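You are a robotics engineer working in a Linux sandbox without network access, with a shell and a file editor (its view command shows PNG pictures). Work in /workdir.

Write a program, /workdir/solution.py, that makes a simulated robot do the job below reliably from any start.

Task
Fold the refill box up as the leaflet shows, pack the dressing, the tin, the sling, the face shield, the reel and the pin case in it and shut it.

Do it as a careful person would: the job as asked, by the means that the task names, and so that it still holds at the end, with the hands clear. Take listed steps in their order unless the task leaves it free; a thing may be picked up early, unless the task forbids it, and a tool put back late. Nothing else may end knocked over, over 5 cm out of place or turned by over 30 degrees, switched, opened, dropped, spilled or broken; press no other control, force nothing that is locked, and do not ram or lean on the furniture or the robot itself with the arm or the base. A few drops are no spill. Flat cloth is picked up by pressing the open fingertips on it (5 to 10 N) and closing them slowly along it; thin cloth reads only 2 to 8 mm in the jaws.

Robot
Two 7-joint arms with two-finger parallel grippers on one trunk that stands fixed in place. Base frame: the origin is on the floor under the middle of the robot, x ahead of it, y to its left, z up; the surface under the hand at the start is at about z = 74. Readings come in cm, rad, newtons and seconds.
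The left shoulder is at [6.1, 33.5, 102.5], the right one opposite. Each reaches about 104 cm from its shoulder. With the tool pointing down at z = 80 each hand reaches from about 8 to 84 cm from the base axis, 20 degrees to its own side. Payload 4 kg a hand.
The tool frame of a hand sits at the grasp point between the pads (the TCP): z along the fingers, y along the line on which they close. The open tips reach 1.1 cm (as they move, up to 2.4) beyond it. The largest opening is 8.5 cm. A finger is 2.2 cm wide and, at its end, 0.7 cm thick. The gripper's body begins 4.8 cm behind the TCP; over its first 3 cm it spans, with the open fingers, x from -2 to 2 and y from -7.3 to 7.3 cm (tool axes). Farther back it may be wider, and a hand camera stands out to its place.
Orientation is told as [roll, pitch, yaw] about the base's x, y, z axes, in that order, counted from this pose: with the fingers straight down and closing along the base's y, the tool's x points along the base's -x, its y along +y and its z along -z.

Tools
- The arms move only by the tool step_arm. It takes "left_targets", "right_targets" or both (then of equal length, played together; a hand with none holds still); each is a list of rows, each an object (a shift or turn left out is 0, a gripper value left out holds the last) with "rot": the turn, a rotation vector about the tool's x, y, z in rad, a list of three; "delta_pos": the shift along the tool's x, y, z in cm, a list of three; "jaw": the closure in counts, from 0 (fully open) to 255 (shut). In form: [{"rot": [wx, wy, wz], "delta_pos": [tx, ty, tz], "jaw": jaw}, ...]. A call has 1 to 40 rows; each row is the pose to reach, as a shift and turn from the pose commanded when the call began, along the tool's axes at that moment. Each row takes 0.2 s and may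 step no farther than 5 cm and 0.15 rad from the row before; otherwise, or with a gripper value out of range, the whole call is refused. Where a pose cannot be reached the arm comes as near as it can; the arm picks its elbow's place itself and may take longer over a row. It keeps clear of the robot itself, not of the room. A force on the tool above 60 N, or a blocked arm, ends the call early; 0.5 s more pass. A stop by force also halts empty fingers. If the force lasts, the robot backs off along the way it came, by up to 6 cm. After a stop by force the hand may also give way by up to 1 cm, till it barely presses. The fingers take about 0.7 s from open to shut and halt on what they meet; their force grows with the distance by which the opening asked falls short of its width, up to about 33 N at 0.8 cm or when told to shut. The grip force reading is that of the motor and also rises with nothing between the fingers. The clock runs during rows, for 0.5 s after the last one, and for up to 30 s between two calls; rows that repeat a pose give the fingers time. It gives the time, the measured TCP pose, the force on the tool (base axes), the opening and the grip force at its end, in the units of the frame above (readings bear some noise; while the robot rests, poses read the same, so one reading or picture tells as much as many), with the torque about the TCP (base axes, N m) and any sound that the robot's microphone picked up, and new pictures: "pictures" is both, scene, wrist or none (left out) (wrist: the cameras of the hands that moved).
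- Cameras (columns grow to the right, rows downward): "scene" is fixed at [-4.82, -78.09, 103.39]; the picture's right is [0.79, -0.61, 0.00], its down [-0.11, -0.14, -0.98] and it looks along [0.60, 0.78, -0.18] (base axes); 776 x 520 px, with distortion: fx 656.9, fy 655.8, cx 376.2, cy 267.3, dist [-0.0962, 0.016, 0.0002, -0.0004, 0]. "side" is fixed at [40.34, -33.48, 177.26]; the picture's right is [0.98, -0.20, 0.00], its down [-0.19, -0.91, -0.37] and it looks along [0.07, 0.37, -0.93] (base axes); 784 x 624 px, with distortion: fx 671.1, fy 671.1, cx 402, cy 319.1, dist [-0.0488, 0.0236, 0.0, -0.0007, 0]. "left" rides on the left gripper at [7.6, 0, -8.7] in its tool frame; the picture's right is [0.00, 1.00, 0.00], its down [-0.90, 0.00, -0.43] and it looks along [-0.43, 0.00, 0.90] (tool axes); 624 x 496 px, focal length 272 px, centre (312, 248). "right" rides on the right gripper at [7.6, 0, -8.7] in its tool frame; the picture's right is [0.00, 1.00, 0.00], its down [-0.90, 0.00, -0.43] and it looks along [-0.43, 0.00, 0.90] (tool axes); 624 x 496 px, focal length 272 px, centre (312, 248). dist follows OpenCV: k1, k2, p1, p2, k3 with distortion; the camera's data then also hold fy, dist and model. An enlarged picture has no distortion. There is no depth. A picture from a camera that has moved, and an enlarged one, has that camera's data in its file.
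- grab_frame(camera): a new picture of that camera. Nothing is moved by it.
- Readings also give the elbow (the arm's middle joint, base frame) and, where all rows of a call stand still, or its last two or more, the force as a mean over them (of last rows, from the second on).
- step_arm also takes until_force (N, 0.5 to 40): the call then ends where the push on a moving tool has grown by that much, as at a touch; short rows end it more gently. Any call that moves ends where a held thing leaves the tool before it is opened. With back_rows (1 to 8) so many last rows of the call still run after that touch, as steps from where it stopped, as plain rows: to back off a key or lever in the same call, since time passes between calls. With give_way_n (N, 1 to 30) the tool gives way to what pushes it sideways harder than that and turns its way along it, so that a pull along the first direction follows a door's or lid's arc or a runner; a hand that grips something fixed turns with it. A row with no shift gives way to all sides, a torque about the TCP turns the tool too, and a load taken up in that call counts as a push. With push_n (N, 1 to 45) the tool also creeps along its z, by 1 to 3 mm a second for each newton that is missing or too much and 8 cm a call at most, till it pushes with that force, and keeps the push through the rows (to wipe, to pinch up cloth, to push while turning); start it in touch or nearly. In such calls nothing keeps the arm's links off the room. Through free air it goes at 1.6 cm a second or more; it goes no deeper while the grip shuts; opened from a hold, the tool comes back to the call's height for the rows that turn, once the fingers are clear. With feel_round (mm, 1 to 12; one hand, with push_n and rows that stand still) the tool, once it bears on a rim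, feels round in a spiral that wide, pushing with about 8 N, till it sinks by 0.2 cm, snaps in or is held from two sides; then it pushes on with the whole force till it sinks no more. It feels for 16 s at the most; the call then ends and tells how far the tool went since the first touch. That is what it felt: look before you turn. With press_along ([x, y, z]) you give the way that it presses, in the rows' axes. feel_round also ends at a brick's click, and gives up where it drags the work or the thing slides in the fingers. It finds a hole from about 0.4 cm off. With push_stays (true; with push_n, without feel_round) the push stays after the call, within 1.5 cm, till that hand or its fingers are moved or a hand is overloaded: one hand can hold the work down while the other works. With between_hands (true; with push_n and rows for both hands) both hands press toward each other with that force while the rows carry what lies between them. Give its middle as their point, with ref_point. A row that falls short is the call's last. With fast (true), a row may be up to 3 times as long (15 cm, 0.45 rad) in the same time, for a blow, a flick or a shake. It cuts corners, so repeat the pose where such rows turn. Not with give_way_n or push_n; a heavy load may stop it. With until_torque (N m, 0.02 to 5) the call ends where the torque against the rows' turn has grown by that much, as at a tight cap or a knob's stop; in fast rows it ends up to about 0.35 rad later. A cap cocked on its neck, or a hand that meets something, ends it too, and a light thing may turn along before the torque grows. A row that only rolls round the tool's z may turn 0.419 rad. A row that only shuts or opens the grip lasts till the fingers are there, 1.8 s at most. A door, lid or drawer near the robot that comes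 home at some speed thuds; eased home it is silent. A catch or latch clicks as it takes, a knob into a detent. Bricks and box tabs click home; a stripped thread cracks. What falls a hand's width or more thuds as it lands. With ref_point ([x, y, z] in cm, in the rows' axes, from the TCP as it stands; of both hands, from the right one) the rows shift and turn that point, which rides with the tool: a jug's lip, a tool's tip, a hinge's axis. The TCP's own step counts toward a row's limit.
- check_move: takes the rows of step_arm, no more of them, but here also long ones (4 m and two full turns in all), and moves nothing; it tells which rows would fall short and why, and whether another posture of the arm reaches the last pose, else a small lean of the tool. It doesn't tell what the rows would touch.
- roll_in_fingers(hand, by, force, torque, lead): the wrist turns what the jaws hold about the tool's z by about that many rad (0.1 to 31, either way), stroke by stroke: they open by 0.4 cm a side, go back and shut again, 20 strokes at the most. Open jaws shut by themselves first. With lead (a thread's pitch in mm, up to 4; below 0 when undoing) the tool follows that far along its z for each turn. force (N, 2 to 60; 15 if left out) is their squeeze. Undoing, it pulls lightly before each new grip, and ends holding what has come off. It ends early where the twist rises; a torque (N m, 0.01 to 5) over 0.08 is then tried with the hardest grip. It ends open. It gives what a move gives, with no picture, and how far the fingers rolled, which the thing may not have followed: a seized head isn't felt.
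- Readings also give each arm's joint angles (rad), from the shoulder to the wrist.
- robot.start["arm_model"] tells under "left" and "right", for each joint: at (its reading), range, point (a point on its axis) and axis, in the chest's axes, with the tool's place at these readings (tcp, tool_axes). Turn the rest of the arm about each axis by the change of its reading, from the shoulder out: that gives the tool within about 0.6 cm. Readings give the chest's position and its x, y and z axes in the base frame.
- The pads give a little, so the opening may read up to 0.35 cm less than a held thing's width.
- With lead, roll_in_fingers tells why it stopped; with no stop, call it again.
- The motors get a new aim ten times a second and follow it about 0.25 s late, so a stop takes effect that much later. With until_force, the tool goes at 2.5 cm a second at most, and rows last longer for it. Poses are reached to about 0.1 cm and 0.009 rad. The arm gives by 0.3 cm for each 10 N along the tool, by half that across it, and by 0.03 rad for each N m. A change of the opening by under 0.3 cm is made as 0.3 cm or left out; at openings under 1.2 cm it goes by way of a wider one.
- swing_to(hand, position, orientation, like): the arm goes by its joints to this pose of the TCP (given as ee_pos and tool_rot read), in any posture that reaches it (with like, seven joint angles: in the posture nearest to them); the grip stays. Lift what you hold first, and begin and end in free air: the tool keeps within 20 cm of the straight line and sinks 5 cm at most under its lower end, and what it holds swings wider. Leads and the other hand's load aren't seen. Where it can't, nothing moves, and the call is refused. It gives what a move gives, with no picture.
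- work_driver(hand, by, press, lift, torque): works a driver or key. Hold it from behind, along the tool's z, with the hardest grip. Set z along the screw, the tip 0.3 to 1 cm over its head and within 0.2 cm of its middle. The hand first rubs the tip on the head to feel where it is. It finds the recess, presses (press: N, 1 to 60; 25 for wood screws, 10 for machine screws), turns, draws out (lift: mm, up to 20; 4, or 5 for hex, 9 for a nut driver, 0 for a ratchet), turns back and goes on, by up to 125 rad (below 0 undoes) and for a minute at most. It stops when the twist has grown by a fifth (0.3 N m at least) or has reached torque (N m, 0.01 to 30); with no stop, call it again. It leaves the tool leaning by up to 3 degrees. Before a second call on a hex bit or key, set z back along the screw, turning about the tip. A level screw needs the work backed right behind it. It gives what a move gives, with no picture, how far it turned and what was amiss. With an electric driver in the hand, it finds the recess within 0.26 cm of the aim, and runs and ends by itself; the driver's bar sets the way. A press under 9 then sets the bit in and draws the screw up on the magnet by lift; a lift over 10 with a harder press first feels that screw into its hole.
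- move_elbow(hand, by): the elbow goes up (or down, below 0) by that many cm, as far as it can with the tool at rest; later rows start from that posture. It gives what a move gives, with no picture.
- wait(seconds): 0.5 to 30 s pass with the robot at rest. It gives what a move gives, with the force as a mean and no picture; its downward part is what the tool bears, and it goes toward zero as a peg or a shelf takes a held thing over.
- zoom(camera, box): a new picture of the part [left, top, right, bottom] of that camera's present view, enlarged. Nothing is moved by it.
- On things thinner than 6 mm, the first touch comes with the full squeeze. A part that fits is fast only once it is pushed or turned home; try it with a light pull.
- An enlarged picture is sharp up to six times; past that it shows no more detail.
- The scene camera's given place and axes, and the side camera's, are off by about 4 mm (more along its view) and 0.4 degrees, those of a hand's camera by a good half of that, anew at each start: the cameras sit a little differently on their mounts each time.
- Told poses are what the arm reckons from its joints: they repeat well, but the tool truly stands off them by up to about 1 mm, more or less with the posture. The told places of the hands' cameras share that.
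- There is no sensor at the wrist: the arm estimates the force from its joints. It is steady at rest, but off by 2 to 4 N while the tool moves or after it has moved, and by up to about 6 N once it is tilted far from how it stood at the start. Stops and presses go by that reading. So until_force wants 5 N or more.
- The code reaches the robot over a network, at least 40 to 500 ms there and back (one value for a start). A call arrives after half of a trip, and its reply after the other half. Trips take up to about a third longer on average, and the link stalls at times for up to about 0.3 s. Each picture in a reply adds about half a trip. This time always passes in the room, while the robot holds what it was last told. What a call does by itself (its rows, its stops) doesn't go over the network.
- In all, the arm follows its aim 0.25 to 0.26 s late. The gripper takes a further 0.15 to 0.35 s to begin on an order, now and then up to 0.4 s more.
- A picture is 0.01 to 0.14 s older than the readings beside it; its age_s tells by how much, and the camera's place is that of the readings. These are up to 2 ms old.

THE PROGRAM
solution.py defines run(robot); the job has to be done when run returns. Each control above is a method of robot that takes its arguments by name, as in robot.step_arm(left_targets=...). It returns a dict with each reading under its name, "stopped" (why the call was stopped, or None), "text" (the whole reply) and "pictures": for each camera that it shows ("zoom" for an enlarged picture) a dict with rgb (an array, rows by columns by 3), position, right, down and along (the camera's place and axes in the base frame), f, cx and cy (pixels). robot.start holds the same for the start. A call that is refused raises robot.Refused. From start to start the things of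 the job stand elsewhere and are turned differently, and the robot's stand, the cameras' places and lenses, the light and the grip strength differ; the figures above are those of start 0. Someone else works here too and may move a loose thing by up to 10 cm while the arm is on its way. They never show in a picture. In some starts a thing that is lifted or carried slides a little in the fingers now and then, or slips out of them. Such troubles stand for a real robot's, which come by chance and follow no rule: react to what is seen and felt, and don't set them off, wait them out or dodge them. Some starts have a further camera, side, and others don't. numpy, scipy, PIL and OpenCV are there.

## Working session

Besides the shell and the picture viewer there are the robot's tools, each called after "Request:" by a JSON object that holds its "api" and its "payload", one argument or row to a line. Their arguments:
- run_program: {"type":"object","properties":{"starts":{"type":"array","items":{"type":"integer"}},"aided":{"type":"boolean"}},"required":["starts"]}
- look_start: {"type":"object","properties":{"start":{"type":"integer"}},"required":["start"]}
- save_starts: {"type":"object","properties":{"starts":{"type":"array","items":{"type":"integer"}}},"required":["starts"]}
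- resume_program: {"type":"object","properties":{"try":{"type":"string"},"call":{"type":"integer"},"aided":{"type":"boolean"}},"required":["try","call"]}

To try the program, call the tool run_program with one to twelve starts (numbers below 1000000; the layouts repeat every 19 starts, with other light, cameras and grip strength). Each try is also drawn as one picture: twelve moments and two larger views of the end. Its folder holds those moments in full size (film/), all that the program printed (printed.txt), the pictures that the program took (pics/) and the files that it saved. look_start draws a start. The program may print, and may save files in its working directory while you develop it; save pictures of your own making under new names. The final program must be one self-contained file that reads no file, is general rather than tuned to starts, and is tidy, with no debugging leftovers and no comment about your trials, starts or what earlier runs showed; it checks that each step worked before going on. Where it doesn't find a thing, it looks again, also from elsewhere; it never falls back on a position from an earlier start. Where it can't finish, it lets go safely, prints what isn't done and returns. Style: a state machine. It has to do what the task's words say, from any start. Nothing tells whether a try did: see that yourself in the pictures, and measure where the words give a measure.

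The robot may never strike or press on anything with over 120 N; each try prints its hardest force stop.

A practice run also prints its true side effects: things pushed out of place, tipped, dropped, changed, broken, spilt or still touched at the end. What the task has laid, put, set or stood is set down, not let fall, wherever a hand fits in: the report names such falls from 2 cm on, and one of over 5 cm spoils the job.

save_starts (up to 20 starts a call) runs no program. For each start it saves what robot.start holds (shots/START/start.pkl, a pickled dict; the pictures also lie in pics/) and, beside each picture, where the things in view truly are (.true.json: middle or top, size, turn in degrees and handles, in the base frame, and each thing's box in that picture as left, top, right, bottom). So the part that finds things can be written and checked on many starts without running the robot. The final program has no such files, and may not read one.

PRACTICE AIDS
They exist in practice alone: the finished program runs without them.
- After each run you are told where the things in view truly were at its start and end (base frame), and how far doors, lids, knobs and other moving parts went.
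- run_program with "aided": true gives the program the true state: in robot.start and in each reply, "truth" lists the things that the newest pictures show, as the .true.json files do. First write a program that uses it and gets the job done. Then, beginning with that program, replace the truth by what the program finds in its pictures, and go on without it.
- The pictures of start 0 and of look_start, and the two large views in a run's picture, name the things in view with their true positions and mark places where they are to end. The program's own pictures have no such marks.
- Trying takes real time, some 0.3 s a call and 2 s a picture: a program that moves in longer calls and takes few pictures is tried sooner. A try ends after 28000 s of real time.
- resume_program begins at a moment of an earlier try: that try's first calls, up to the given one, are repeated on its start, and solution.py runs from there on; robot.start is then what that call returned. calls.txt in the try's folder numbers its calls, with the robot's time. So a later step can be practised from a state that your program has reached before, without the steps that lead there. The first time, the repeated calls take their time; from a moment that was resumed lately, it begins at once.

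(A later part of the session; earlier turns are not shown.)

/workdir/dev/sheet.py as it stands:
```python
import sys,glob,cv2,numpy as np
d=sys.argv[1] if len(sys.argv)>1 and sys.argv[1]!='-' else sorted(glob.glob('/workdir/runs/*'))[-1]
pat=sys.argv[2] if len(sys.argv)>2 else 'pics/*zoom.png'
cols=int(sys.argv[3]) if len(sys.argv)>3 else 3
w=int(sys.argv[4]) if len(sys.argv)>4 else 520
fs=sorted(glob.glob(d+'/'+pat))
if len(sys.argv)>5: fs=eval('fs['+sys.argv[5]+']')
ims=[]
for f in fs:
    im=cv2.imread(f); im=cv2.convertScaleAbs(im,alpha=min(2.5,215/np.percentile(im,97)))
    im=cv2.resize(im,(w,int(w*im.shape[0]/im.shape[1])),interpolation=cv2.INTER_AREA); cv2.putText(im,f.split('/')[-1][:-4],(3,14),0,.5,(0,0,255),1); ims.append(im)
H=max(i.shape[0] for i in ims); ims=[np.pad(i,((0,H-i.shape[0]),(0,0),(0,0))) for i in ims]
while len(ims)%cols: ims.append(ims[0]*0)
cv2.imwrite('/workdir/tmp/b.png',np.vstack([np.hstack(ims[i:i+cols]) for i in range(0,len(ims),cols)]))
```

```bash
cd /workdir && cat dev/src/a_geom.py dev/src/b_hand.py
```

```text
import collections
import contextlib
import functools
import itertools
import re
import time

import cv2
import numpy as np
from scipy import ndimage, optimize
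from scipy.spatial.transform import Rotation


# ---------------------------------------------------------------- geometry

def vec(*values):
    return np.array(values, float)


EX, EY, UP = np.eye(3)
TOOL_DOWN = np.diag([-1.0, 1.0, -1.0])
HALF_TURN = np.diag([-1.0, -1.0, 1.0])
TABLE = 74.0


def unit(v):
    return np.asarray(v, float) / np.linalg.norm(v)


def sin(degrees):
    return np.sin(np.radians(degrees))


def cos(degrees):
    return np.cos(np.radians(degrees))


def heading(degrees):
    return vec(cos(degrees), sin(degrees), 0)


def turn(rotvec):
    return Rotation.from_rotvec(rotvec).as_matrix()


def rotvec(R):
    return Rotation.from_matrix(R).as_rotvec()


def yawed(degrees):
    return turn(UP * np.radians(degrees))


def wrap(angle, period=360):
    return (angle + period / 2) % period - period / 2


def tool_axes(along, across):
    z = unit(along)
    y = unit(across - z * (across @ z))
    return np.column_stack([np.cross(y, z), y, z])


def leaning(toward, degrees):
    """Direction of the fingers when the wrist leans that way from the vertical."""
    return -UP * cos(degrees) - unit(toward) * sin(degrees)


class Frame:
    """A level frame on the table."""

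    def __init__(self, x, y, yaw):
        self.x, self.y, self.yaw = x, y, yaw
        self.origin, self.axes = vec(x, y, TABLE), yawed(yaw)

    def to_base(self, points):
        return self.origin + np.asarray(points, float) @ self.axes.T

    def to_local(self, points):
        return (np.asarray(points, float) - self.origin) @ self.axes

    def distance(self, other):
        """How far a point of a thing the size of the box may lie apart in the two frames."""
        return np.linalg.norm(self.origin - other.origin) + 0.3 * abs(wrap(self.yaw - other.yaw))

    def place(self, poses):
        return [Pose(self.to_base(q.p), self.axes @ q.R, q.width) for q in poses]


# ---------------------------------------------------------------- gripper and arm models

OPEN = 8.5
USUAL_POSTURE = vec(0, 0.5, -0.7, 1.5, 0.35, 1.3)
JOINT_GIVE = vec(1.1, 1.2, 1.1, 1.0, 2.8, 2.8, 2.8) * 1e-5     # rad per N cm


def tip_reach(width):
    """How far the fingertips stand beyond the TCP at this opening."""
    return 5.7 * np.sqrt(1 - (width / 11.4 - 0.108) ** 2) - 3.28


class Pose:
    """Place and axes of the TCP, with the opening of the jaws."""

    def __init__(self, p, R, width):
        self.p, self.R, self.width = p, R, width

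    def shifted(self, by):
        return Pose(self.p + by, self.R, self.width)

    def opened(self, width):
        return Pose(self.p, self.R, width)

    def flipped(self):
        return Pose(self.p, self.R @ HALF_TURN, self.width)

    def tips(self):
        return self.p + self.R[:, 2] * tip_reach(self.width)


def tips_at(point, along, across, width):
    """The pose with the middle between the fingertips at this point."""
    R = tool_axes(along, across)
    return Pose(point - R[:, 2] * tip_reach(width), R, width)


def finger_at(point, along, side, width):
    """The pose with the inner edge of one fingertip, the one toward side, at this point."""
    return tips_at(point - tool_axes(along, side)[:, 1] * width / 2, along, side, width)


def edge_at(point, toward, lean, width):
    """The pose, leaning that way, with the lower edges of both fingertips at this point."""
    toward = unit(toward)
    return tips_at(point - 1.1 * (toward * cos(lean) - UP * sin(lean)), leaning(toward, lean), np.cross(UP, toward), width)


def camera_up(pose):
    return pose if pose.R[2, 0] > 0 else pose.flipped()


def between(a, b, step, angle):
    """Evenly spaced poses after a, up to b."""
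    spin = rotvec(a.R.T @ b.R)
    count = int(max(np.linalg.norm(b.p - a.p) / step, np.linalg.norm(spin) / angle) * 0.9999) + 1
    return [Pose(a.p + (b.p - a.p) * t, a.R @ turn(spin * t), b.width) for t in np.arange(1, count + 1) / count]


def blend(a, b, count):
    """That many poses from a to b, along which the opening changes evenly too."""
    b = b if b.R[:, 1] @ a.R[:, 1] > 0 else b.flipped()
    spin = rotvec(a.R.T @ b.R)
    return [Pose(a.p + (b.p - a.p) * t, a.R @ turn(spin * t), a.width + (b.width - a.width) * t)
            for t in np.arange(1, count + 1) / count]


class Kinematics:
    """One arm, as robot.start describes it."""

    def __init__(self, start, side):
        model = start['arm_model'][side]
        origin, chest = np.array(start['chest position']), np.array(start['chest axes']).T
        self.at = np.array(model['at'])
        self.low, self.high = np.array(model['range']).T
        self.points = np.array(model['point']) @ chest.T + origin
        self.axes = np.array([unit(chest @ a) for a in model['axis']])
        self.skews = [np.cross(np.eye(3), a) for a in self.axes]
        self.shoulder = self.points[1]
        self.tcp = chest @ model['tcp'] + origin
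        self.R = Rotation.from_matrix(chest @ np.array(model['tool_axes']).T).as_matrix()

    def forward(self, q):
        R, t, points, axes = np.eye(3), np.zeros(3), [], []
        for axis, skew, point, angle in zip(self.axes, self.skews, self.points, q - self.at):
            points.append(R @ point + t)
            axes.append(R @ axis)
            step = np.eye(3) + np.sin(angle) * skew + (1 - np.cos(angle)) * skew @ skew
            t, R = t + R @ (point - step @ point), R @ step
        return R @ self.tcp + t, R @ self.R, np.array(points), np.array(axes)

    def solve(self, pose, q):
        """Joint angles near q that reach the pose, or None."""
        for _ in range(40):
            p, R, points, axes = self.forward(q)
            error = np.r_[(pose.p - p) / 30, rotvec(pose.R @ R.T)]
            if np.abs(error).max() < 2e-3:
                return q
            J = np.vstack([np.cross(axes, p - points).T / 30, axes.T])
            change = J.T @ np.linalg.solve(J @ J.T + 2e-3 * np.eye(6), error)
            q = np.clip(q + change * min(1, 0.4 / np.abs(change).max()), self.low + 0.06, self.high - 0.06)
        return None

    def give(self, q, force, point):
        """Shift and turn of the tool under a force that acts on it at a point."""
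        p, _, points, axes = self.forward(q)
        bend = JOINT_GIVE * (np.cross(axes, point - points) @ force)
        return bend @ np.cross(axes, p - points), bend @ axes

    def balls(self, pose, q):
        """Centres and radii of balls that cover the hand and the forearm."""
        half = pose.width / 2
        hand = [(0, 0, -z, 4.3) for z in (8.5, 12.5, 16.5, 21, 26)]
        hand += [(0, 0, -31, 5.5), (7.6, 0, -9.5, 2.6), (-4, 0, -9.5, 2.3)]
        for s in (-1, 1):
            hand += [(0, s * (half + 0.6), 0.4, 1.3), (0, s * (half + 1), -1.8, 1.6),
                     (0, s * (3.9 + half / 3), -4.6, 2.1), (5.2, s * 2.2, -16, 3.2)]
        hand = np.array(hand)
        joints = self.forward(q)[2]
        forearm = np.linspace(joints[5], joints[3], 5)[1:]
        return np.vstack([pose.p + hand[:, :3] @ pose.R.T, forearm]), np.r_[hand[:, 3], [5.0] * 4]


def gap(a, b):
    """Least distance between two sets of balls."""
    return (np.linalg.norm(a[0][:, None] - b[0], axis=2) - a[1][:, None] - b[1]).min()


# ---------------------------------------------------------------- moving the hands

class Trouble(Exception):
    """A step did not come out as it should."""


class Hand:
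    """One arm with its gripper. Keeps the commanded pose, from which rows are counted."""

    def __init__(self, robot, readings, side):
        self.robot, self.readings, self.side = robot, readings, side
        self.arm = Kinematics(readings, side)
        self.other = None
        self.pose = self.measured(OPEN)
        self.walls = [(EY, 66)]     # planes to keep off: (normal, offset)
        self.bearing = None         # the pose and the force reading with which a lasting push began
        self.heard = ''

    def measured(self, width=None):
        R = Rotation.from_euler('xyz', self.readings[self.side + '_tool_rot']).as_matrix() @ TOOL_DOWN
        return Pose(np.array(self.readings[self.side + '_ee_pos']), R, self.pose.width if width is None else width)

    @property
    def joints(self):
        return np.array(self.readings[self.side + '_joint angles'])

    @property
    def opening(self):
        return self.readings[self.side + '_grip_width']

    @property
    def force(self):
        return np.array(self.readings[self.side + '_wrist_force'])

    def alike(self, pose):
        return pose if pose.R[:, 1] @ self.pose.R[:, 1] > 0 else pose.flipped()

    def row(self, pose):
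        return {'delta_pos': (self.pose.R.T @ (pose.p - self.pose.p)).tolist(),
                'rot': rotvec(self.pose.R.T @ pose.R).tolist(),
                'jaw': jaw_counts(pose.width)}

    def note(self, reply):
        self.readings.update(reply)
        self.heard += ' '.join(re.findall(r'heard: (.*)', reply['text']))
        if reply['stopped']:                    # a stop makes both hands stay where they are
            self.other.pose = self.other.measured()

    def wait(self, seconds):
        self.note(self.robot.wait(seconds=seconds))

    def follow(self, poses, step=4.9, angle=0.148, carrying=False, **options):
        """Pass through the poses, each with its fingers the way round that lies nearest."""
        while True:
            path = [self.pose]
            for pose in poses:
                pose = pose if pose.R[:, 1] @ path[-1].R[:, 1] > 0 else pose.flipped()
                path += between(path[-1], pose, step, angle)
            part, poses = path[1:41], path[41:]
            reply = self.robot.step_arm(**{self.side + '_targets': [self.row(q) for q in part]}, **options)
            self.note(reply)
            self.pose, stopped = part[-1], reply['stopped']
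            here = self.measured()
            slack = 1.5 + 0.15 * np.linalg.norm(self.force)
            astray = max(np.linalg.norm(here.p - self.pose.p), 15 * np.linalg.norm(rotvec(here.R.T @ self.pose.R))) > slack
            if stopped and 'left the tool' in stopped and not carrying:
                row = re.search(r'row (\d+)', stopped)
                self.pose, poses = here, part[int(row[1]) - 1 if row else -1:] + poses
            elif stopped or 'push_n' in options:
                self.pose = here if astray or 'until_force' not in options else Pose(here.p, self.pose.R, here.width)
                if stopped and 'until_force' not in options:
                    raise Trouble(f'the {self.side} hand was stopped: {stopped}')
                return reply
            elif astray:
                self.pose = here
                raise Trouble(f'the {self.side} hand fell short')
            if not poses:
                return reply

    def shift(self, by, **options):
        return self.follow([self.pose.shifted(by)], **options)

    def feel(self, by, force=5):
        """Shift until something is touched; tells whether it was."""
        return bool(self.shift(by, until_force=force)['stopped'])

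    def bear(self, force, along=-UP):
        """Press on what the fingers touch, and keep pressing."""
        self.bearing = self.pose, self.force
        way = self.arm.give(self.joints, along, self.pose.tips())[0]
        way = unit(0.38 * way + 0.62 * along * (way @ along))
        self.follow([self.pose] * 6, push_n=float(force * way @ along), push_stays=True,
                    press_along=(self.pose.R.T @ way).tolist())

    def release(self, up=3):
        """End a lasting push without sliding: the arm's give is taken back before the fingers rise."""
        if self.bearing:
            (rest, unloaded), self.bearing = self.bearing, None
            here = self.measured()
            give = self.arm.give(self.joints, self.force - unloaded + 5 * UP, rest.tips())[0]
            self.pose, relaxed = Pose(here.p - give, rest.R, here.width), Pose(here.p, rest.R, here.width)
            with contextlib.suppress(Trouble):
                self.follow([relaxed, relaxed.shifted(up * UP)])
            self.pose = self.measured()

    def straighten(self):
        """Swing the arm to its usual posture, with the elbow out, if it is far from it. The tool ends where it is."""
        if self.joints[1] > 0.1 and self.joints[2] < 0.2:
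            return
        orientation = Rotation.from_matrix(self.pose.R @ TOOL_DOWN).as_euler('xyz')
        for roll in (2.4, 0, -2.4):
            like = self.arm.solve(self.pose, np.r_[USUAL_POSTURE, roll])
            if like is not None and like[2] < 0:
                with contextlib.suppress(self.robot.Refused):
                    self.readings.update(self.robot.swing_to(hand=self.side, position=self.pose.p.tolist(),
                                                             orientation=orientation.tolist(), like=like.tolist()))
                    self.pose = self.measured()
                    return

    def reaches(self, poses):
        """Whether the arm can take all these poses, one way round or the other."""
        return any(all(self.arm.solve(pose, self.joints) is not None for pose in choice)
                   for choice in (poses, [pose.flipped() for pose in poses]))

    def balls(self):
        return self.arm.balls(self.measured(), self.joints)

    def room(self, poses):
        """Least distance from the other arm, and from the walls, along the poses; None where they are out of reach."""
        other, q, from_arm, from_walls = self.other.balls(), self.joints, np.inf, np.inf
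        for pose in poses:
            q = self.arm.solve(pose, q)
            if q is None:
                return None
            centres, radii = self.arm.balls(pose, q)
            from_arm = min(from_arm, gap((centres, radii), other))
            from_walls = min(from_walls, *((offset - centres @ normal - radii).min() for normal, offset in self.walls))
        return from_arm, from_walls

    def flight(self, goal, height, long_way, detour):
        """Poses that rise to the height, cross over while turning and come down at the goal."""
        a, level = self.pose, max(TABLE + height, min(self.pose.p[2], goal.p[2]))
        start, end = (vec(q.p[0], q.p[1], max(q.p[2], level)) for q in (a, goal))
        axis = np.cross(a.R[:, 2], goal.R[:, 2])
        tilt = axis / max(np.linalg.norm(axis), 1e-9) * np.arccos(np.clip(a.R[:, 2] @ goal.R[:, 2], -1, 1))
        roll = rotvec((turn(tilt) @ a.R).T @ goal.R)[2]
        roll -= 2 * np.pi * np.sign(roll) * long_way
        length = np.linalg.norm(end - start) + 2 * np.linalg.norm(detour)
        count = int(max(length / 4.8, np.hypot(roll, np.linalg.norm(tilt)) / 0.145)) + 1
        crossing = [Pose(start + (end - start) * t + detour * np.sin(np.pi * t),
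                         turn(tilt * t) @ a.R @ turn(UP * roll * t), goal.width)
                    for t in np.arange(1, count + 1) / count]
        return [Pose(start, a.R, a.width)] + crossing + [goal]

    def travel(self, work, height=12, either_way=True, **options):
        """Go through free air to the first of these poses, turned so that all of them can be reached."""
        if np.linalg.norm(self.measured().p - self.pose.p) > 0.25:
            self.pose = self.measured()
        aside = EY if self.side == 'left' else -EY
        best = None
        for detour in (0 * UP, 10 * aside, 20 * aside + 5 * UP):
            for poses in (work, [q.flipped() for q in work])[:1 + either_way]:
                for long_way in (False, True):
                    path = self.flight(poses[0], height, long_way, detour)
                    room = self.room(path[1:-1:2] + poses)
                    if room and room[0] > -0.5:
                        merit = 25 * min(room[0], 2.5) + 15 * min(room[1], 1) - len(path)
                        if best is None or merit > best[0]:
                            best = merit, room[0], path
            if best and best[1] > 1.5:
                break
        if best is None:
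            raise Trouble(f'no free way for the {self.side} hand')
        return self.follow(best[2], **options)


def move_together(paths):
    """Move one or both hands through paths of equal length whose poses lie close enough for single rows."""
    robot = next(iter(paths)).robot
    for first in range(0, len(next(iter(paths.values()))), 40):
        parts = {hand: [hand.alike(pose) for pose in path[first:first + 40]] for hand, path in paths.items()}
        reply = robot.step_arm(**{hand.side + '_targets': [hand.row(q) for q in part] for hand, part in parts.items()})
        for hand, part in parts.items():
            hand.note(reply)
            hand.pose = hand.measured() if reply['stopped'] else part[-1]
        if reply['stopped']:
            raise Trouble(f'the hands were stopped: {reply["stopped"]}')


def jaw_counts(width):
    return int(round(np.clip(255 * (1 - width / OPEN), 0, 255)))
```

```bash
cd /workdir && cat dev/src/c_box.py dev/src/d_eyes.py
```

```text
# ---------------------------------------------------------------- the box and its contents
# Box frame: origin under the middle of the floor, y toward the lid; the near side is that of negative x.

CARD = 0.3
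SIDE_HINGE, EAR_HINGE, WALL_HINGE, WALL = 10.66, 7.33, 7.66, 4.9
WING_HINGE, LID, FLAP = 10.2, 14.29, 4.1
FLAP_HINGE = WALL_HINGE + WALL + LID
ENDS = {'near': -1, 'far': 1, 'front': -1, 'back': 1}


def strip(inner, outer):
    """Outline of a panel across the middle of the blank, from (half width, y) at both its ends."""
    return [inner, outer, (-outer[0], outer[1]), (-inner[0], inner[1])]


def panel_table():
    """For each panel: the one it hangs on, the way out from its hinge, and its flat outline, which begins on the hinge."""
    panels = {'floor': (None, EY, strip((10.66, -7.66), (10.66, 7.66))),
              'front wall': ('floor', -EY, strip((10.8, -7.66), (10.8, -12.56))),
              'wall top': ('front wall', -EY, strip((10.4, -12.56), (10.4, -13.22))),
              'inner wall': ('wall top', -EY, strip((10.4, -13.22), (10.15, -18.05))),
              'back wall': ('floor', EY, strip((10.8, 7.66), (10.8, 12.56))),
              'lid': ('back wall', EY, strip((10.2, 12.56), (10.2, 26.85))),
              'flap': ('lid', EY, strip((9.5, 26.85), (8.5, 30.95)))}
    side = [(10.66, -7.33), (15.65, -7.33), (15.65, 7.33), (10.66, 7.33)]
    ear = [(10.9, 7.33), (15.45, 7.33), (15.45, 11.2), (14.5, 13.1), (10.9, 13.1)]
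    wing = [(10.2, 13.3), (11.5, 13.9), (12.5, 15), (13.5, 16.7), (14.3, 18.2), (14.3, 24.5), (10.2, 26.2)]
    for name in ('near', 'far'):
        sx = ENDS[name]
        panels[f'{name} side'] = ('floor', sx * EX, vec(sx, 1) * side)
        panels[f'{name} wing'] = ('lid', sx * EX, vec(sx, 1) * wing)
        for end in ('front', 'back'):
            panels[f'{name} {end} ear'] = (f'{name} side', ENDS[end] * EY, vec(sx, ENDS[end]) * ear)
    return {name: (parent, out, np.array([(x, y, z) for z in (0, CARD) for x, y in outline]))
            for name, (parent, out, outline) in panels.items()}


PANELS = panel_table()


def folded(angles):
    """Corners of all panels in the box frame, with the hinges at these angles."""
    motions, corners = {None: (np.eye(3), np.zeros(3))}, []
    for name, (parent, out, outline) in PANELS.items():
        R, t = motions[parent]
        if angles.get(name):
            hinge, bend = outline[0] + UP * CARD / 2, turn(np.cross(out, UP) * np.radians(angles[name]))
            R, t = R @ bend, t + R @ (hinge - bend @ hinge)
        motions[name] = R, t
        corners.append(outline @ R.T + t)
    return corners


def on_lid(wall, lid, radius, outward=0):
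    """The point on the lid's middle line at a distance from its hinge, with the back wall and the lid at these angles."""
    hinge = vec(0, WALL_HINGE + WALL * cos(wall), CARD / 2 + WALL * sin(wall))
    return hinge + radius * vec(0, cos(wall + lid), sin(wall + lid)) + outward * vec(0, sin(wall + lid), -cos(wall + lid))


def footprint(angles):
    """Points along the edges of all panels."""
    return np.vstack([np.linspace(c[:len(c) // 2], np.roll(c[:len(c) // 2], 1, 0), 5).reshape(-1, 3) for c in folded(angles)])


Thing = collections.namedtuple('Thing', 'size hue place')     # the hue in degrees, the place in the box frame
THINGS = {'dressing': Thing(vec(6.6, 4.4, 1.8), 186, vec(-6.0, -2.5, 0)),
          'tin': Thing(vec(5.8, 4.0, 1.8), 1, vec(1.2, -2.8, 0)),
          'sling': Thing(vec(5.6, 3.8, 2.0), 43, vec(6.1, 3.4, 0)),
          'face shield': Thing(vec(5.0, 4.6, 1.9), 22, vec(-0.3, 3.3, 0)),
          'reel': Thing(vec(4.2, 4.2, 1.7), None, vec(7.2, -2.6, 0)),
          'pin case': Thing(vec(5.0, 3.4, 1.7), 222, vec(-6.5, 3.6, 0))}


def block(size):
    """Corners of a block that lies on the tray or on the box's floor, around the origin of its frame."""
    return np.array(list(itertools.product((-0.5, 0.5), (-0.5, 0.5), (0, 1)))) * size + CARD * UP


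# ---------------------------------------------------------------- seeing

FINGERS_ROW = 288    # the fingers reach up to this row of a hand camera's picture
CARD_TINT = 0.04     # how much redder the card is than the table, as log(red / green)


def blurred(image, sigma):
    return cv2.GaussianBlur(image, (0, 0), sigma)


def grown(mask, radius):
    disc = cv2.getStructuringElement(cv2.MORPH_ELLIPSE, (2 * abs(radius) + 1,) * 2)
    return (cv2.dilate if radius > 0 else cv2.erode)(mask.astype(np.uint8), disc) > 0


def climb(score, values, steps, halvings):
    """Raise the score by trying a step up and down in each value, with ever smaller steps."""
    values, steps = np.array(values, float), np.array(steps, float)
    best = score(values)
    for _ in range(halvings + 1):
        for _ in range(12):
            before = best
            for move in np.vstack([np.diag(steps), -np.diag(steps)]):
                while (tried := score(values + move)) > best:
                    best, values = tried, values + move
            if best == before:
                break
        steps /= 2
    return values, best


class View:
    """A picture from a hand camera, with the camera's place."""

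    def __init__(self, picture, error=np.zeros(4)):
        self.rgb = picture['rgb']
        self.f, self.centre = picture['f'], vec(picture['cx'], picture['cy']) - 0.5
        self.told = picture['position'], np.column_stack([picture['right'], picture['down'], picture['along']])
        self.place(error)

    def place(self, error):
        position, axes = self.told
        self.position, self.axes = position + axes @ error[:3], axes @ yawed(error[3])

    def project(self, points):
        local = (points - self.position) @ self.axes
        return self.centre + self.f * local[..., :2] / np.maximum(local[..., 2:], 1)

    def back_project(self, pixels, height):
        rays = np.concatenate([(pixels - self.centre) / self.f, np.ones_like(pixels[..., :1])], -1) @ self.axes.T
        return self.position + rays * (TABLE + height - self.position[2]) / np.minimum(rays[..., 2:], -0.05)

    def sample(self, image, points):
        pixels = self.project(points)
        return ndimage.map_coordinates(image, [pixels[..., 1], pixels[..., 0]], order=1)

    def cover(self, solids, scale=1):
        """Mask of what convex solids, given by their corners, cover in the picture."""
        mask = np.zeros(np.multiply(self.rgb.shape[:2], scale), np.uint8)
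        for corners in solids:
            pixels = (np.clip(self.project(corners), -3000, 3000) + 0.5) * scale - 0.5
            cv2.fillConvexPoly(mask, cv2.convexHull(np.round(pixels * 16).astype(np.int32)), 1, shift=4)
        return mask

    def read_colours(self, balls):
        """Tell card (1) from table and coloured things (-1), and from what the arms hide (0)."""
        levels = np.log(blurred(self.rgb.astype(np.float32), 1.2) + 1)
        light, red, blue = levels.mean(2), levels[..., 0] - levels[..., 1], levels[..., 2] - levels[..., 1]
        self.light = light - np.percentile(light[:len(light) // 2], 70)
        self.pixels = np.dstack(np.meshgrid(*map(np.arange, light.shape[::-1]))).astype(float)
        rays = self.back_project(self.pixels[::4, ::4], 0) - self.position
        offsets = balls[0] - self.position
        nearest = np.maximum(rays @ offsets.T, 0) / np.linalg.norm(rays, axis=2, keepdims=True)
        hidden = ((offsets ** 2).sum(1) - nearest ** 2 < (balls[1] + 0.8) ** 2).any(2)
        self.hidden = cv2.resize(hidden.astype(np.float32), light.shape[::-1]) > 0
        plain = (self.light > -0.6) & ~self.hidden
        bins = np.arange(-0.4, 0.4, 0.002)
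        counts = ndimage.gaussian_filter1d(np.histogram(blurred(red, 2)[plain], bins)[0] * 1.0, 2) ** 0.4
        apart = round(CARD_TINT / 0.002)
        table = bins[np.argmax(counts[:-apart] * counts[apart:] - 0.5 * counts[apart // 2:-apart // 2] ** 2)] + 0.001
        self.red = red - table
        self.blue = blue - np.median(blue[plain & (np.abs(self.red) < 0.015)])
        balanced = np.exp(np.dstack([self.red, 0 * light, self.blue])).astype(np.float32)
        self.hue, self.saturation = cv2.split(cv2.cvtColor(balanced, cv2.COLOR_RGB2HSV))[:2]
        self.coloured = grown(grown(np.hypot(self.red, self.blue) > 0.16, -3), 3) & (self.light > -1.6)
        self.card = np.clip(2.5 * (self.red / CARD_TINT - 0.5), -1, 1)
        self.card[self.coloured & (np.abs(self.hue - 30) > 20)] = -1            # the card's cut edges are brown
        self.card[self.hidden | grown(grown((self.light < -0.85) & ~self.coloured, -3), 5)] = 0
        return self

    def plain_behind(self, pose):
        """Whether only light things without colour lie behind the open pads."""
        around = [(x, s * y, z) for s in (-1, 1) for x, y, z in ((1.5, 4.6, 1.8), (1.5, 3.7, 1.6), (0, 3.6, 1.1), (-1.3, 3.7, 1.1),
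                                                                (-1.5, 3.7, 0), (-1.5, 3.8, -1.2))]
        points = pose.p + np.array(around) @ pose.R.T
        return not self.sample(np.float32(self.coloured | (self.light < -0.7)), points).any()


def camera_error(picture, pose):
    """How the camera sits off its told place (shift along its axes, roll), seen from the outline of the open pads."""
    edges, half = [], OPEN / 2
    for s in (-1, 1):
        for a, b, out in (((0.87, half + 0.15, 0), (0.87, half + 0.55, 0), UP),
                          ((0.6, half, 0), (-0.85, half, 0), -EY),
                          ((-1.06, half, -0.4), (-1.06, half, -3), -EY)):
            line = np.linspace(a, b, 12) + UP * tip_reach(OPEN)
            edges.append(np.array([line + out * 0.05, line - out * 0.05]) * vec(1, s, 1))
    points, error = pose.p + np.concatenate(edges, 1) @ pose.R.T, np.zeros(4)
    for sigma in (4, 2, 1):
        grey = blurred(picture['rgb'].mean(2), sigma)
        level = grey.mean()

        def misfit(e):
            outside, inside = View(picture, e).sample(grey, points)
            return 0.004 * (e @ e) - np.mean(outside - inside) * sigma / level

        simplex = error + np.vstack([np.zeros(4), 0.1 * np.eye(4)])
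        error = optimize.minimize(misfit, error, method='Nelder-Mead', options={'initial_simplex': simplex, 'xatol': 2e-3}).x
    return error


def fit_box(views, frame, angles, free=()):
    """The frame, and the angles of the free panels, with which the box's silhouette fits the views best."""
    evidence = [cv2.resize(view.card, None, fx=2, fy=2) for view in views]
    start = np.array([frame.x, frame.y, frame.yaw] + [angles[name] for name in free])
    spread = np.array([1, 1, 3] + [25] * len(free))
    fold = functools.lru_cache(64)(lambda values: folded({**angles, **dict(zip(free, values))}))

    def score(values):
        if np.abs(values[3:] - 47).max(initial=0) > 50:
            return -np.inf
        place = Frame(*values[:3])
        solids = [place.to_base(corners) for corners in fold(tuple(values[3:]))]
        total = 0
        for view, card in zip(views, evidence):
            mask = view.cover(solids, 2)
            total += cv2.mean(card, mask)[0] * cv2.countNonZero(mask)
        return total / 4 - 12 * np.sqrt(0.01 + ((values - start) / spread) ** 2).sum()

    values = start
    for first in range(3, len(start) - (len(free) > 1)):        # panels are tried in pairs, as one may hang on the other
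        choices = [[*range(0, 91, 15), value] for value in values[first:first + 2]]
        values = max((np.r_[values[:first], pair, values[first + 2:]] for pair in itertools.product(*choices)), key=score)
    values = climb(score, values, [0.4, 0.4, 1] + [8] * len(free), 4)[0]
    return Frame(*values[:3]), {**angles, **dict(zip(free, values[3:]))}


def agreement(views, frame, angles):
    """Share of the silhouette's rim that looks as it should, and how many pixels of it are in sight."""
    solids, right, seen = [frame.to_base(corners) for corners in folded(angles)], 0, 0
    for view in views:
        mask, skip = view.cover(solids), round(90 / max(view.position[2] - TABLE, 15))
        for sign in (1, -1):
            ring = grown(mask, -sign * skip) ^ grown(mask, -sign * (skip + 3))
            right += np.sum(sign * view.card[ring] > 0)
            seen += np.count_nonzero(view.card[ring])
    return right / max(seen, 1), seen / 6


def top_map(views, name, step):
    """A quantity of the views laid out on the table, as an array over x and y, with the places of its cells."""
    x, y = np.meshgrid(np.arange(5, 105, step), np.arange(-50, 80, step), indexing='ij')
    points = np.dstack([x, y, np.full_like(x, TABLE + CARD)])
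    total, count = 0, 0
    for view in views:
        valid = view.sample((view.card != 0).astype(np.float32), points) > 0.9
        total = total + view.sample(getattr(view, name).astype(np.float32), points) * valid
        count = count + valid
    return (total / np.maximum(count, 1)).astype(np.float32), points


def search_box(views, angles, yaws):
    """A rough frame of the box, wherever it lies in the views."""
    step, half = 0.7, 52
    card, points = top_map(views, 'card', step)
    corners, best = folded(angles), (-np.inf,)
    for yaw in yaws:
        mask = np.zeros((2 * half + 1,) * 2, np.uint8)
        for panel in corners:
            cells = (panel @ yawed(yaw).T)[:, 1::-1] / step + half
            cv2.fillConvexPoly(mask, cv2.convexHull(np.round(cells).astype(np.int32)), 1)
        scores = cv2.filter2D(card, -1, np.float32(2 * mask) - grown(mask, 4) - 0.6 * grown(mask, -4).astype(np.float32),
                              borderType=cv2.BORDER_CONSTANT)
        at = np.unravel_index(scores.argmax(), scores.shape)
        best = max(best, (scores[at], *points[at][:2], yaw))
    return Frame(*best[1:])


def find_block(view, thing):
    """The frame of a coloured thing and how well its silhouette fits there, from 0 to 1."""
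    spread, least = (10.5, 0.2) if thing.hue < 90 else (16, 0.12)       # shaded card has a warm hue too
    mask = (np.abs(wrap(view.hue - thing.hue)) < spread) & (view.saturation > least) & (view.light > -2) & ~view.hidden
    rows, columns = np.nonzero(grown(grown(mask, -1), 1))
    pixels = np.column_stack([columns, rows])
    places = view.back_project(pixels * 1.0, CARD + 0.7 * thing.size[2])[:, :2]
    radius, corners, best = np.hypot(*thing.size[:2]) / 2 + 0.9, block(thing.size), (None, 0)
    left = np.linalg.norm(places - view.position[:2], axis=1) < 1.3 * (view.position[2] - TABLE)
    for _ in range(3):
        if left.sum() < 40:
            break
        seeds = places[left][::left.sum() // 150 + 1]
        middle = seeds[(np.linalg.norm(seeds[:, None] - seeds, axis=2) < radius).sum(1).argmax()]
        for _ in range(3):
            near = left & (np.linalg.norm(places - middle, axis=1) < radius)
            middle, sides, yaw = cv2.minAreaRect(np.float32(places[near]))
        left &= ~near
        blob = cv2.fillConvexPoly(np.zeros(mask.shape, np.float32), cv2.convexHull(pixels[near].astype(np.int32)), 1)
        evidence = cv2.resize(np.float32(2 * blob - 1), None, fx=2, fy=2)

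        def score(values):
            cover = view.cover([Frame(*values).to_base(corners)], 2)
            return cv2.mean(evidence, cover)[0] * cv2.countNonZero(cover)

        values = max((climb(score, [*middle, yaw + more], [0.3, 0.3, 4], 3) for more in (0, 90)), key=lambda fit: fit[1])[0]
        cover = view.cover([Frame(*values).to_base(corners)])
        overlap = (cover * blob).sum() / np.maximum(cover, blob).sum()
        best = max(best, (Frame(*values), overlap), key=lambda found: found[1])
    return best


def find_reel(view, thing):
    """The frame of the white disc with the grey hub, and how clearly it shows, from 0 to 1."""
    step, height = 0.1, CARD + thing.size[2]
    reach = np.arange(-1, 1, step / (view.position[2] - TABLE)) * (view.position[2] - TABLE)
    middle = view.back_project(view.centre - vec(0, 70), height)
    points = middle + np.dstack([*np.meshgrid(reach, reach), np.zeros((len(reach),) * 2)])
    light, white = (view.sample(np.float32(image), points) for image in (view.light, (view.saturation < 0.15) & (view.card != 0)))
    across = np.arange(-27, 28) * step
    radius, sector = np.hypot(*np.meshgrid(across, across)), np.floor(np.arctan2(*np.meshgrid(across, across)) * 3 / np.pi) % 6

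    def mean(image, inner, outer, part=None):
        kernel = np.float32((radius >= inner) & (radius < outer) & (part is None or sector == part))
        return cv2.filter2D(image, -1, kernel / kernel.sum())

    rings = [mean(light, 0.9, 2, part) for part in range(6)]
    edge = np.min([ring - mean(light, 2.2, 2.7, part) for part, ring in enumerate(rings)], axis=0)
    hub = np.min(rings, axis=0) - mean(light, 0, 0.7)
    clear = 4.5 * (np.clip(edge, -0.05, 0.2) + np.clip(hub, 0, 0.2)) * (mean(white, 0, 2) > 0.85)
    found = clear > max(clear.max() - 0.3, 0)
    best = np.where(found, edge + hub, -np.inf).argmax()
    return Frame(*points.reshape(-1, 3)[best, :2], 0), clear.max()


def find_thing(view, thing):
    """The frame of a thing in the view, or None."""
    frame, quality = (find_reel if thing.hue is None else find_block)(view, thing)
    if quality > 0.8:
        pixels = view.project(frame.to_base(block(thing.size)))
        if (pixels > 5).all() and (pixels < 2 * view.centre - 5).all() and pixels[:, 1].max() < FINGERS_ROW:
            return frame


class Table:
    """The room on the table: its near edge, the leaflet's foot, and how far each place is from leaflet and tray."""
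    STEP = 0.5

    def __init__(self, views, solids):
        card, points = top_map(views, 'card', self.STEP)
        self.corner, x, y = points[0, 0, :2], points[..., 0], points[..., 1]
        box = np.zeros(card.shape, np.uint8)
        for corners in solids:
            cells = (corners[:, :2] - self.corner)[:, ::-1] / self.STEP
            cv2.fillConvexPoly(box, cv2.convexHull(np.round(cells).astype(np.int32)), 1)
        box = grown(box, 3)
        band = (y[0] > -10) & (y[0] < 45)
        bare = ((card < -0.4) | box)[:, band].mean(1)
        rise = np.median(np.abs(np.gradient(top_map(views, 'light', self.STEP)[0][:, band], axis=0)), axis=1)
        self.edge = x[:, 0][((bare < 0.7) | (rise > 0.06)) & (x[:, 0] < 45)].max(initial=15)
        coloured = (top_map(views, 'coloured', self.STEP)[0] > 0.4) & (x > self.edge) & (y > -45)
        tray = grown(grown(grown(coloured, 3), -5), 2)
        leaflet = grown(grown((card > 0) & ~box & ~tray & (x > self.edge + 40) & (y > -30) & (y < 60), -4), 4)
        self.leaflet = x[leaflet].min(initial=self.edge + 60)
        self.tray = points[tray].mean(0) if tray.any() else vec(45, -20, TABLE)
        self.distances = ndimage.distance_transform_edt(~(leaflet | tray)) * self.STEP

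    def distance(self, points):
        cells = np.moveaxis((points[..., :2] - self.corner) / self.STEP, -1, 0)
        return ndimage.map_coordinates(self.distances, cells, order=1, mode='nearest')

    def spot(self, outline, least_x, least_y):
        """The free place for this outline, with the lid to the left, that lies nearest to the right arm."""
        frames = [Frame(x, y, 0) for x in np.arange(least_x, self.leaflet - 20.5) for y in np.arange(least_y, 40)]
        return min(frames, key=lambda f: f.y + 0.9 * f.x + 20 * max(0, 2 - self.distance(f.to_base(outline)).min()))

    def route(self, outline, start, goal):
        """Frames a short step apart that lead the outline from start to goal, past leaflet and tray."""
        middle = (outline.min(0) + outline.max(0)) / 2
        a, b = (vec(*f.to_base(middle)[:2], wrap(f.yaw)) for f in (start, goal))

        def frames(via):
            legs = [np.linspace(p, q, int(np.linalg.norm((q - p) * vec(1, 1, 0.3)) / 1.5) + 2)[1:] for p, q in ((a, via), (via, b))]
            return [Frame(*(place[:2] - (yawed(place[2]) @ middle)[:2]), place[2]) for place in np.vstack(legs)]

        def cost(route):
            room = self.distance(np.array([f.to_base(outline) for f in route])).min(1)
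            overhang = self.edge + 12 - np.array([f.x for f in route])
            return len(route) + 6 * np.maximum(3 - room, 0) @ np.maximum(3 - room, 0) + np.maximum(overhang, 0).sum()

        vias = [vec((a[0] + b[0]) / 2 + dx, (a[1] + b[1]) / 2 + dy, a[2] + (b[2] - a[2]) * share)
                for dx in range(-12, 13, 3) for dy in range(-3, 13, 3) for share in (0.1, 0.5, 0.9)]
        return [start] + min(map(frames, vias), key=cost)
```

```bash
cd /workdir && sed -n 262,305p dev/src/e_job.py; ls dev dev/src tmp | head -100; cat dev/r.sh dev/l.sh dev/g.sh tmp/x.py
```

```text
        for place in ((-2.9, 2.8), (-3.4, 1.8), (-3.6, 1), (-3.6, 0.4)):
            self.right.follow([at(*place, 4)] * 2)
        self.right.follow([at(-3.4, 2, 4), at(-1.4, 4, 4), at(1.6, 4.5, 4), at(2.1, 8), at(10, 11)])
        self.angles.update({'wall top': 75, 'inner wall': 25})
        self.look(self.right, 'wall top', 'inner wall')
        return 'raise_front_wall'

    def raise_front_wall(self):
        """Leave the front wall standing aslant, so that a finger can get under it."""
        self.hold('floor by left')
        at = self.lift(self.right, vec(-2.5, -WALL_HINGE, 0), -EY, 5.2, 12, 68)
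        self.right.follow([at(6.5, 4), at(7, 9), at(5, 14)])
        self.angles['front wall'] = 35
        self.look(self.right, 'front wall')
        return 'raise_near_side'

    def raise_near_side(self):
        self.hold('floor by left')
        at = self.raise_side(self.right, 'near', -1)
        self.right.follow([at(4.6, 3.6), at(4.6, 9), at(4, 14)])
        self.angles['near side'] = 46
        self.expect(self.right, 'near side', 30)
        return 'stand_walls'

    def corner(self, x, y, z, way, lean, width):
        """The pose with a corner of one fingertip at this point of the box; that finger lies the given way from the other."""
        out = heading(-way)
        return self.box.place([finger_at(vec(x, y, z) - 1.1 * np.cross(UP, out), leaning(out, lean), out, width)])[0]

    def stand_walls(self):
        """The left hand stands astride the far side; one finger of the right stands the near side and the front wall up."""
        left, right, corner = self.left, self.right, self.corner
        self.hold('near floor by right')
        self.raise_side(left, 'far', 4.5)
        astride, = self.box.place([finger_at(vec(11.15, 5.2, 1.6), -UP, heading(35), OPEN)])
        left.follow([astride], step=0.7, angle=0.08)
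        self.touch(left, CARD)
        left.bear(40)
        self.let_go()
        self.held = 'astride', left, self.box.to_local(left.measured().tips())
        self.angles['far side'] = 85
        right.travel([corner(-9, -13.3, 13, 60, 9, OPEN), corner(-11, -13.3, 1, 60, 9, OPEN), corner(-5, -7.5, 0.7, 90, 0, 0)])
        self.look(right, 'front wall')
        under = [corner(x, -13.3, z, 60, 9, OPEN) for x, z in ((-11, 1), (-10, 1), (-8.6, 1.8), (-7.2, 2.1), (-6.2, 2.1), (-6.2, 1.2))]
dev:
base.py
dbg.py
dbg2.py
e1.py
e10.py
e11.py
e12.py
e13.py
e14.py
e15.py
e16.py
e17.py
e18.py
e19.py
e2.py
e20.py
e21.py
e22.py
e23.py
e3.py
e4.py
e5.py
e6.py
e7.py
e8.py
e9.py
f1.py
fake.py
g.sh
l.sh
layouts.py
lib.py
m.sh
mk.sh
model.py
noway.py
ops.py
prim.py
r.sh
rect.py
sheet.py
src
v.py
x.sh
y.sh

dev/src:
a_geom.py
b_hand.py
c_box.py
d_eyes.py
e_job.py

tmp:
a.png
b.png
c.py
fit.py
hue.py
items.py
log.txt
maps.py
q.py
reel.py
run.py
sides_a.png
sides_b.png
t.py
t1.py
t2.py
t3.py
t4.py
t5.py
table0.pkl
table1.pkl
table14.pkl
table15.pkl
table16.pkl
table17.pkl
table18.pkl
table2.pkl
table3.pkl
table5.pkl
table6.pkl
table8.pkl
walls.py
x.py
x2.py
x3.py
#!/bin/bash
# r.sh <snapshot pkl or -> <stop state or -> [extra py file]
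cd /workdir
{ if [ "$1" = - ]; then echo "BLOB=None"; else echo "BLOB='$(base64 -w0 $1)'"; fi
  echo "STOP=('$2',)"; echo "def run(robot): drive(robot, BLOB, STOP)"; } > tmp/run.py
dev/y.sh tmp/run.py $3
#!/bin/bash
# l.sh <width> <cols> <px> [first call] [run dir]
cd /workdir; d=${5:-$(ls -d runs/* | tail -1)}
awk -v n=${4:-0} '{ if (match($0,/^\[[0-9]+\]/)) on = (substr($0,2,RLENGTH-2)+0 >= n); if (on || n==0) print }' $d/log.txt | sed -E 's/e=\[0. 0. 0.\] //g; s/  */ /g; s/\[ /[/g; s/ \]/]/g; s/(LBE|RBE|RFE)=(8[5-9]|9[0-3]) //g; s/ t=[0-9]+//' | sed -E 's/ (FW|IW|WT|RS|LS|LFE)=(8[89]|9[01])//g; s/ (LLW|RLW)=9[3-5]//g; s/ g=0//' | cut -c1-${1:-190}
ls $d/pics/*zoom.png >/dev/null 2>&1 && python3 dev/sheet.py - 'pics/*zoom.png' ${2:-3} ${3:-520}; date
#!/bin/bash
# short log of all starts of the last run
cd /workdir; n=${1:-$(ls runs | tail -1 | cut -c1-3)}
for d in runs/${n}_*; do echo "== $d"; grep -h "LOOK\|STATE\|EXC\|Trouble\|TROUBLE\|weak\|Error\|^      (" $d/log.txt | cut -c1-${2:-170} | sed 's/e=\[0. 0. 0.\] //g; s/  */ /g'; done; date
_spot = Job.spot_things
def spot(self, view):
    seen = _spot(self, view); K = self.robot.known
    log(f'[{self.robot.n}] THINGS', *(f"{n[:4]}={vec(f.x - K[n]['centre'][0], f.y - K[n]['centre'][1], wrap(f.yaw - K[n]['yaw'], 180) * (n != 'reel')).round(1)}" if n in K else n for n, f in seen.items()))
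    return seen
Job.spot_things = spot
def run(robot):
    def prep(j):
        j.angles.update({'wall top':10,'inner wall':84}); j.table.tray = vec(44,-25,74)
    drive(robot, BLOB, STOP)
```

```bash
cd /workdir && cat dev/src/z*.py dev/src/y*.py 2>/dev/null; cat dev/lib.py dev/v.py; ls runs | tail -8; ls runs/064_start1
```

```text
import glob
for f in sorted(glob.glob('/workdir/dev/src/[a-d]_*.py')): exec(compile(open(f).read(), f, 'exec'))
import pickle, json, sys
np.set_printoptions(precision=2, suppress=True, linewidth=200)
def truth0(k):
    d={}
    for f in sorted(glob.glob(f'/workdir/shots/{k}/pics/*.true.json')):
        for x in json.load(open(f))['things']: d[x['name']]=x
    return d
def overlay(v, solids=(), ch='card'):
    a=np.clip(v.rgb*200./np.percentile(v.rgb,90),0,255).astype('u1')[...,::-1].copy()
    b=cv2.cvtColor(np.clip(getattr(v,ch)*120+128,0,255).astype('u1'),cv2.COLOR_GRAY2BGR)
    for s in solids:
        h=cv2.convexHull(np.round(np.clip(v.project(s),-3000,3000)*16).astype(np.int32))
        cv2.polylines(b,[h],True,(0,0,255),1,cv2.LINE_AA,4)
    return np.hstack([a,b])
def sheet(ims, cols, w, path='/workdir/tmp/a.png'):
    ims=[cv2.resize(i,(w,int(w*i.shape[0]/i.shape[1])),interpolation=cv2.INTER_AREA) for i in ims]
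    while len(ims)%cols: ims.append(ims[0]*0)
    cv2.imwrite(path,np.vstack([np.hstack(ims[i:i+cols]) for i in range(0,len(ims),cols)]))
def load(f):
    d=pickle.load(open(f,'rb')); p=dict(d['picture']); p['rgb']=cv2.imdecode(p['rgb'],1)
    return View(p,d['error']).read_colours(d['balls']),d
def bright(v): return np.clip(v.rgb*200./np.percentile(v.rgb,90),0,255).astype('u1')[...,::-1].copy()
exec(open('/workdir/dev/lib.py').read())
ims=[]
for f in sys.argv[1:]:
    v,d=load(f); b=Frame(*d['box']) if d['box'] else None
    a=overlay(v,[b.to_base(c) for c in folded(d['angles'])] if b else []); cv2.putText(a,f[5:],(3,14),0,.6,(0,0,255),1); ims.append(a)
sheet(ims,1 if len(ims)<3 else 2,1100 if len(ims)<3 else 800)
057_start1
058_start1
059_start1
060_start1
061_start1
062_start1
063_start1
064_start1
calls.txt
film
film.png
log.txt
pics
printed.txt
s280.pkl
s286.pkl
s293.pkl
s307.pkl
s314.pkl
s320.pkl
s327.pkl
s334.pkl
s343.pkl
s357.pkl
solution.py
v282.pkl
v288.pkl
v293.pkl
v295.pkl
v297.pkl
v299.pkl
v301.pkl
v303.pkl
v309.pkl
v314.pkl
v316.pkl
v322.pkl
v327.pkl
v329.pkl
v331.pkl
v334.pkl
v337.pkl
v361.pkl
```

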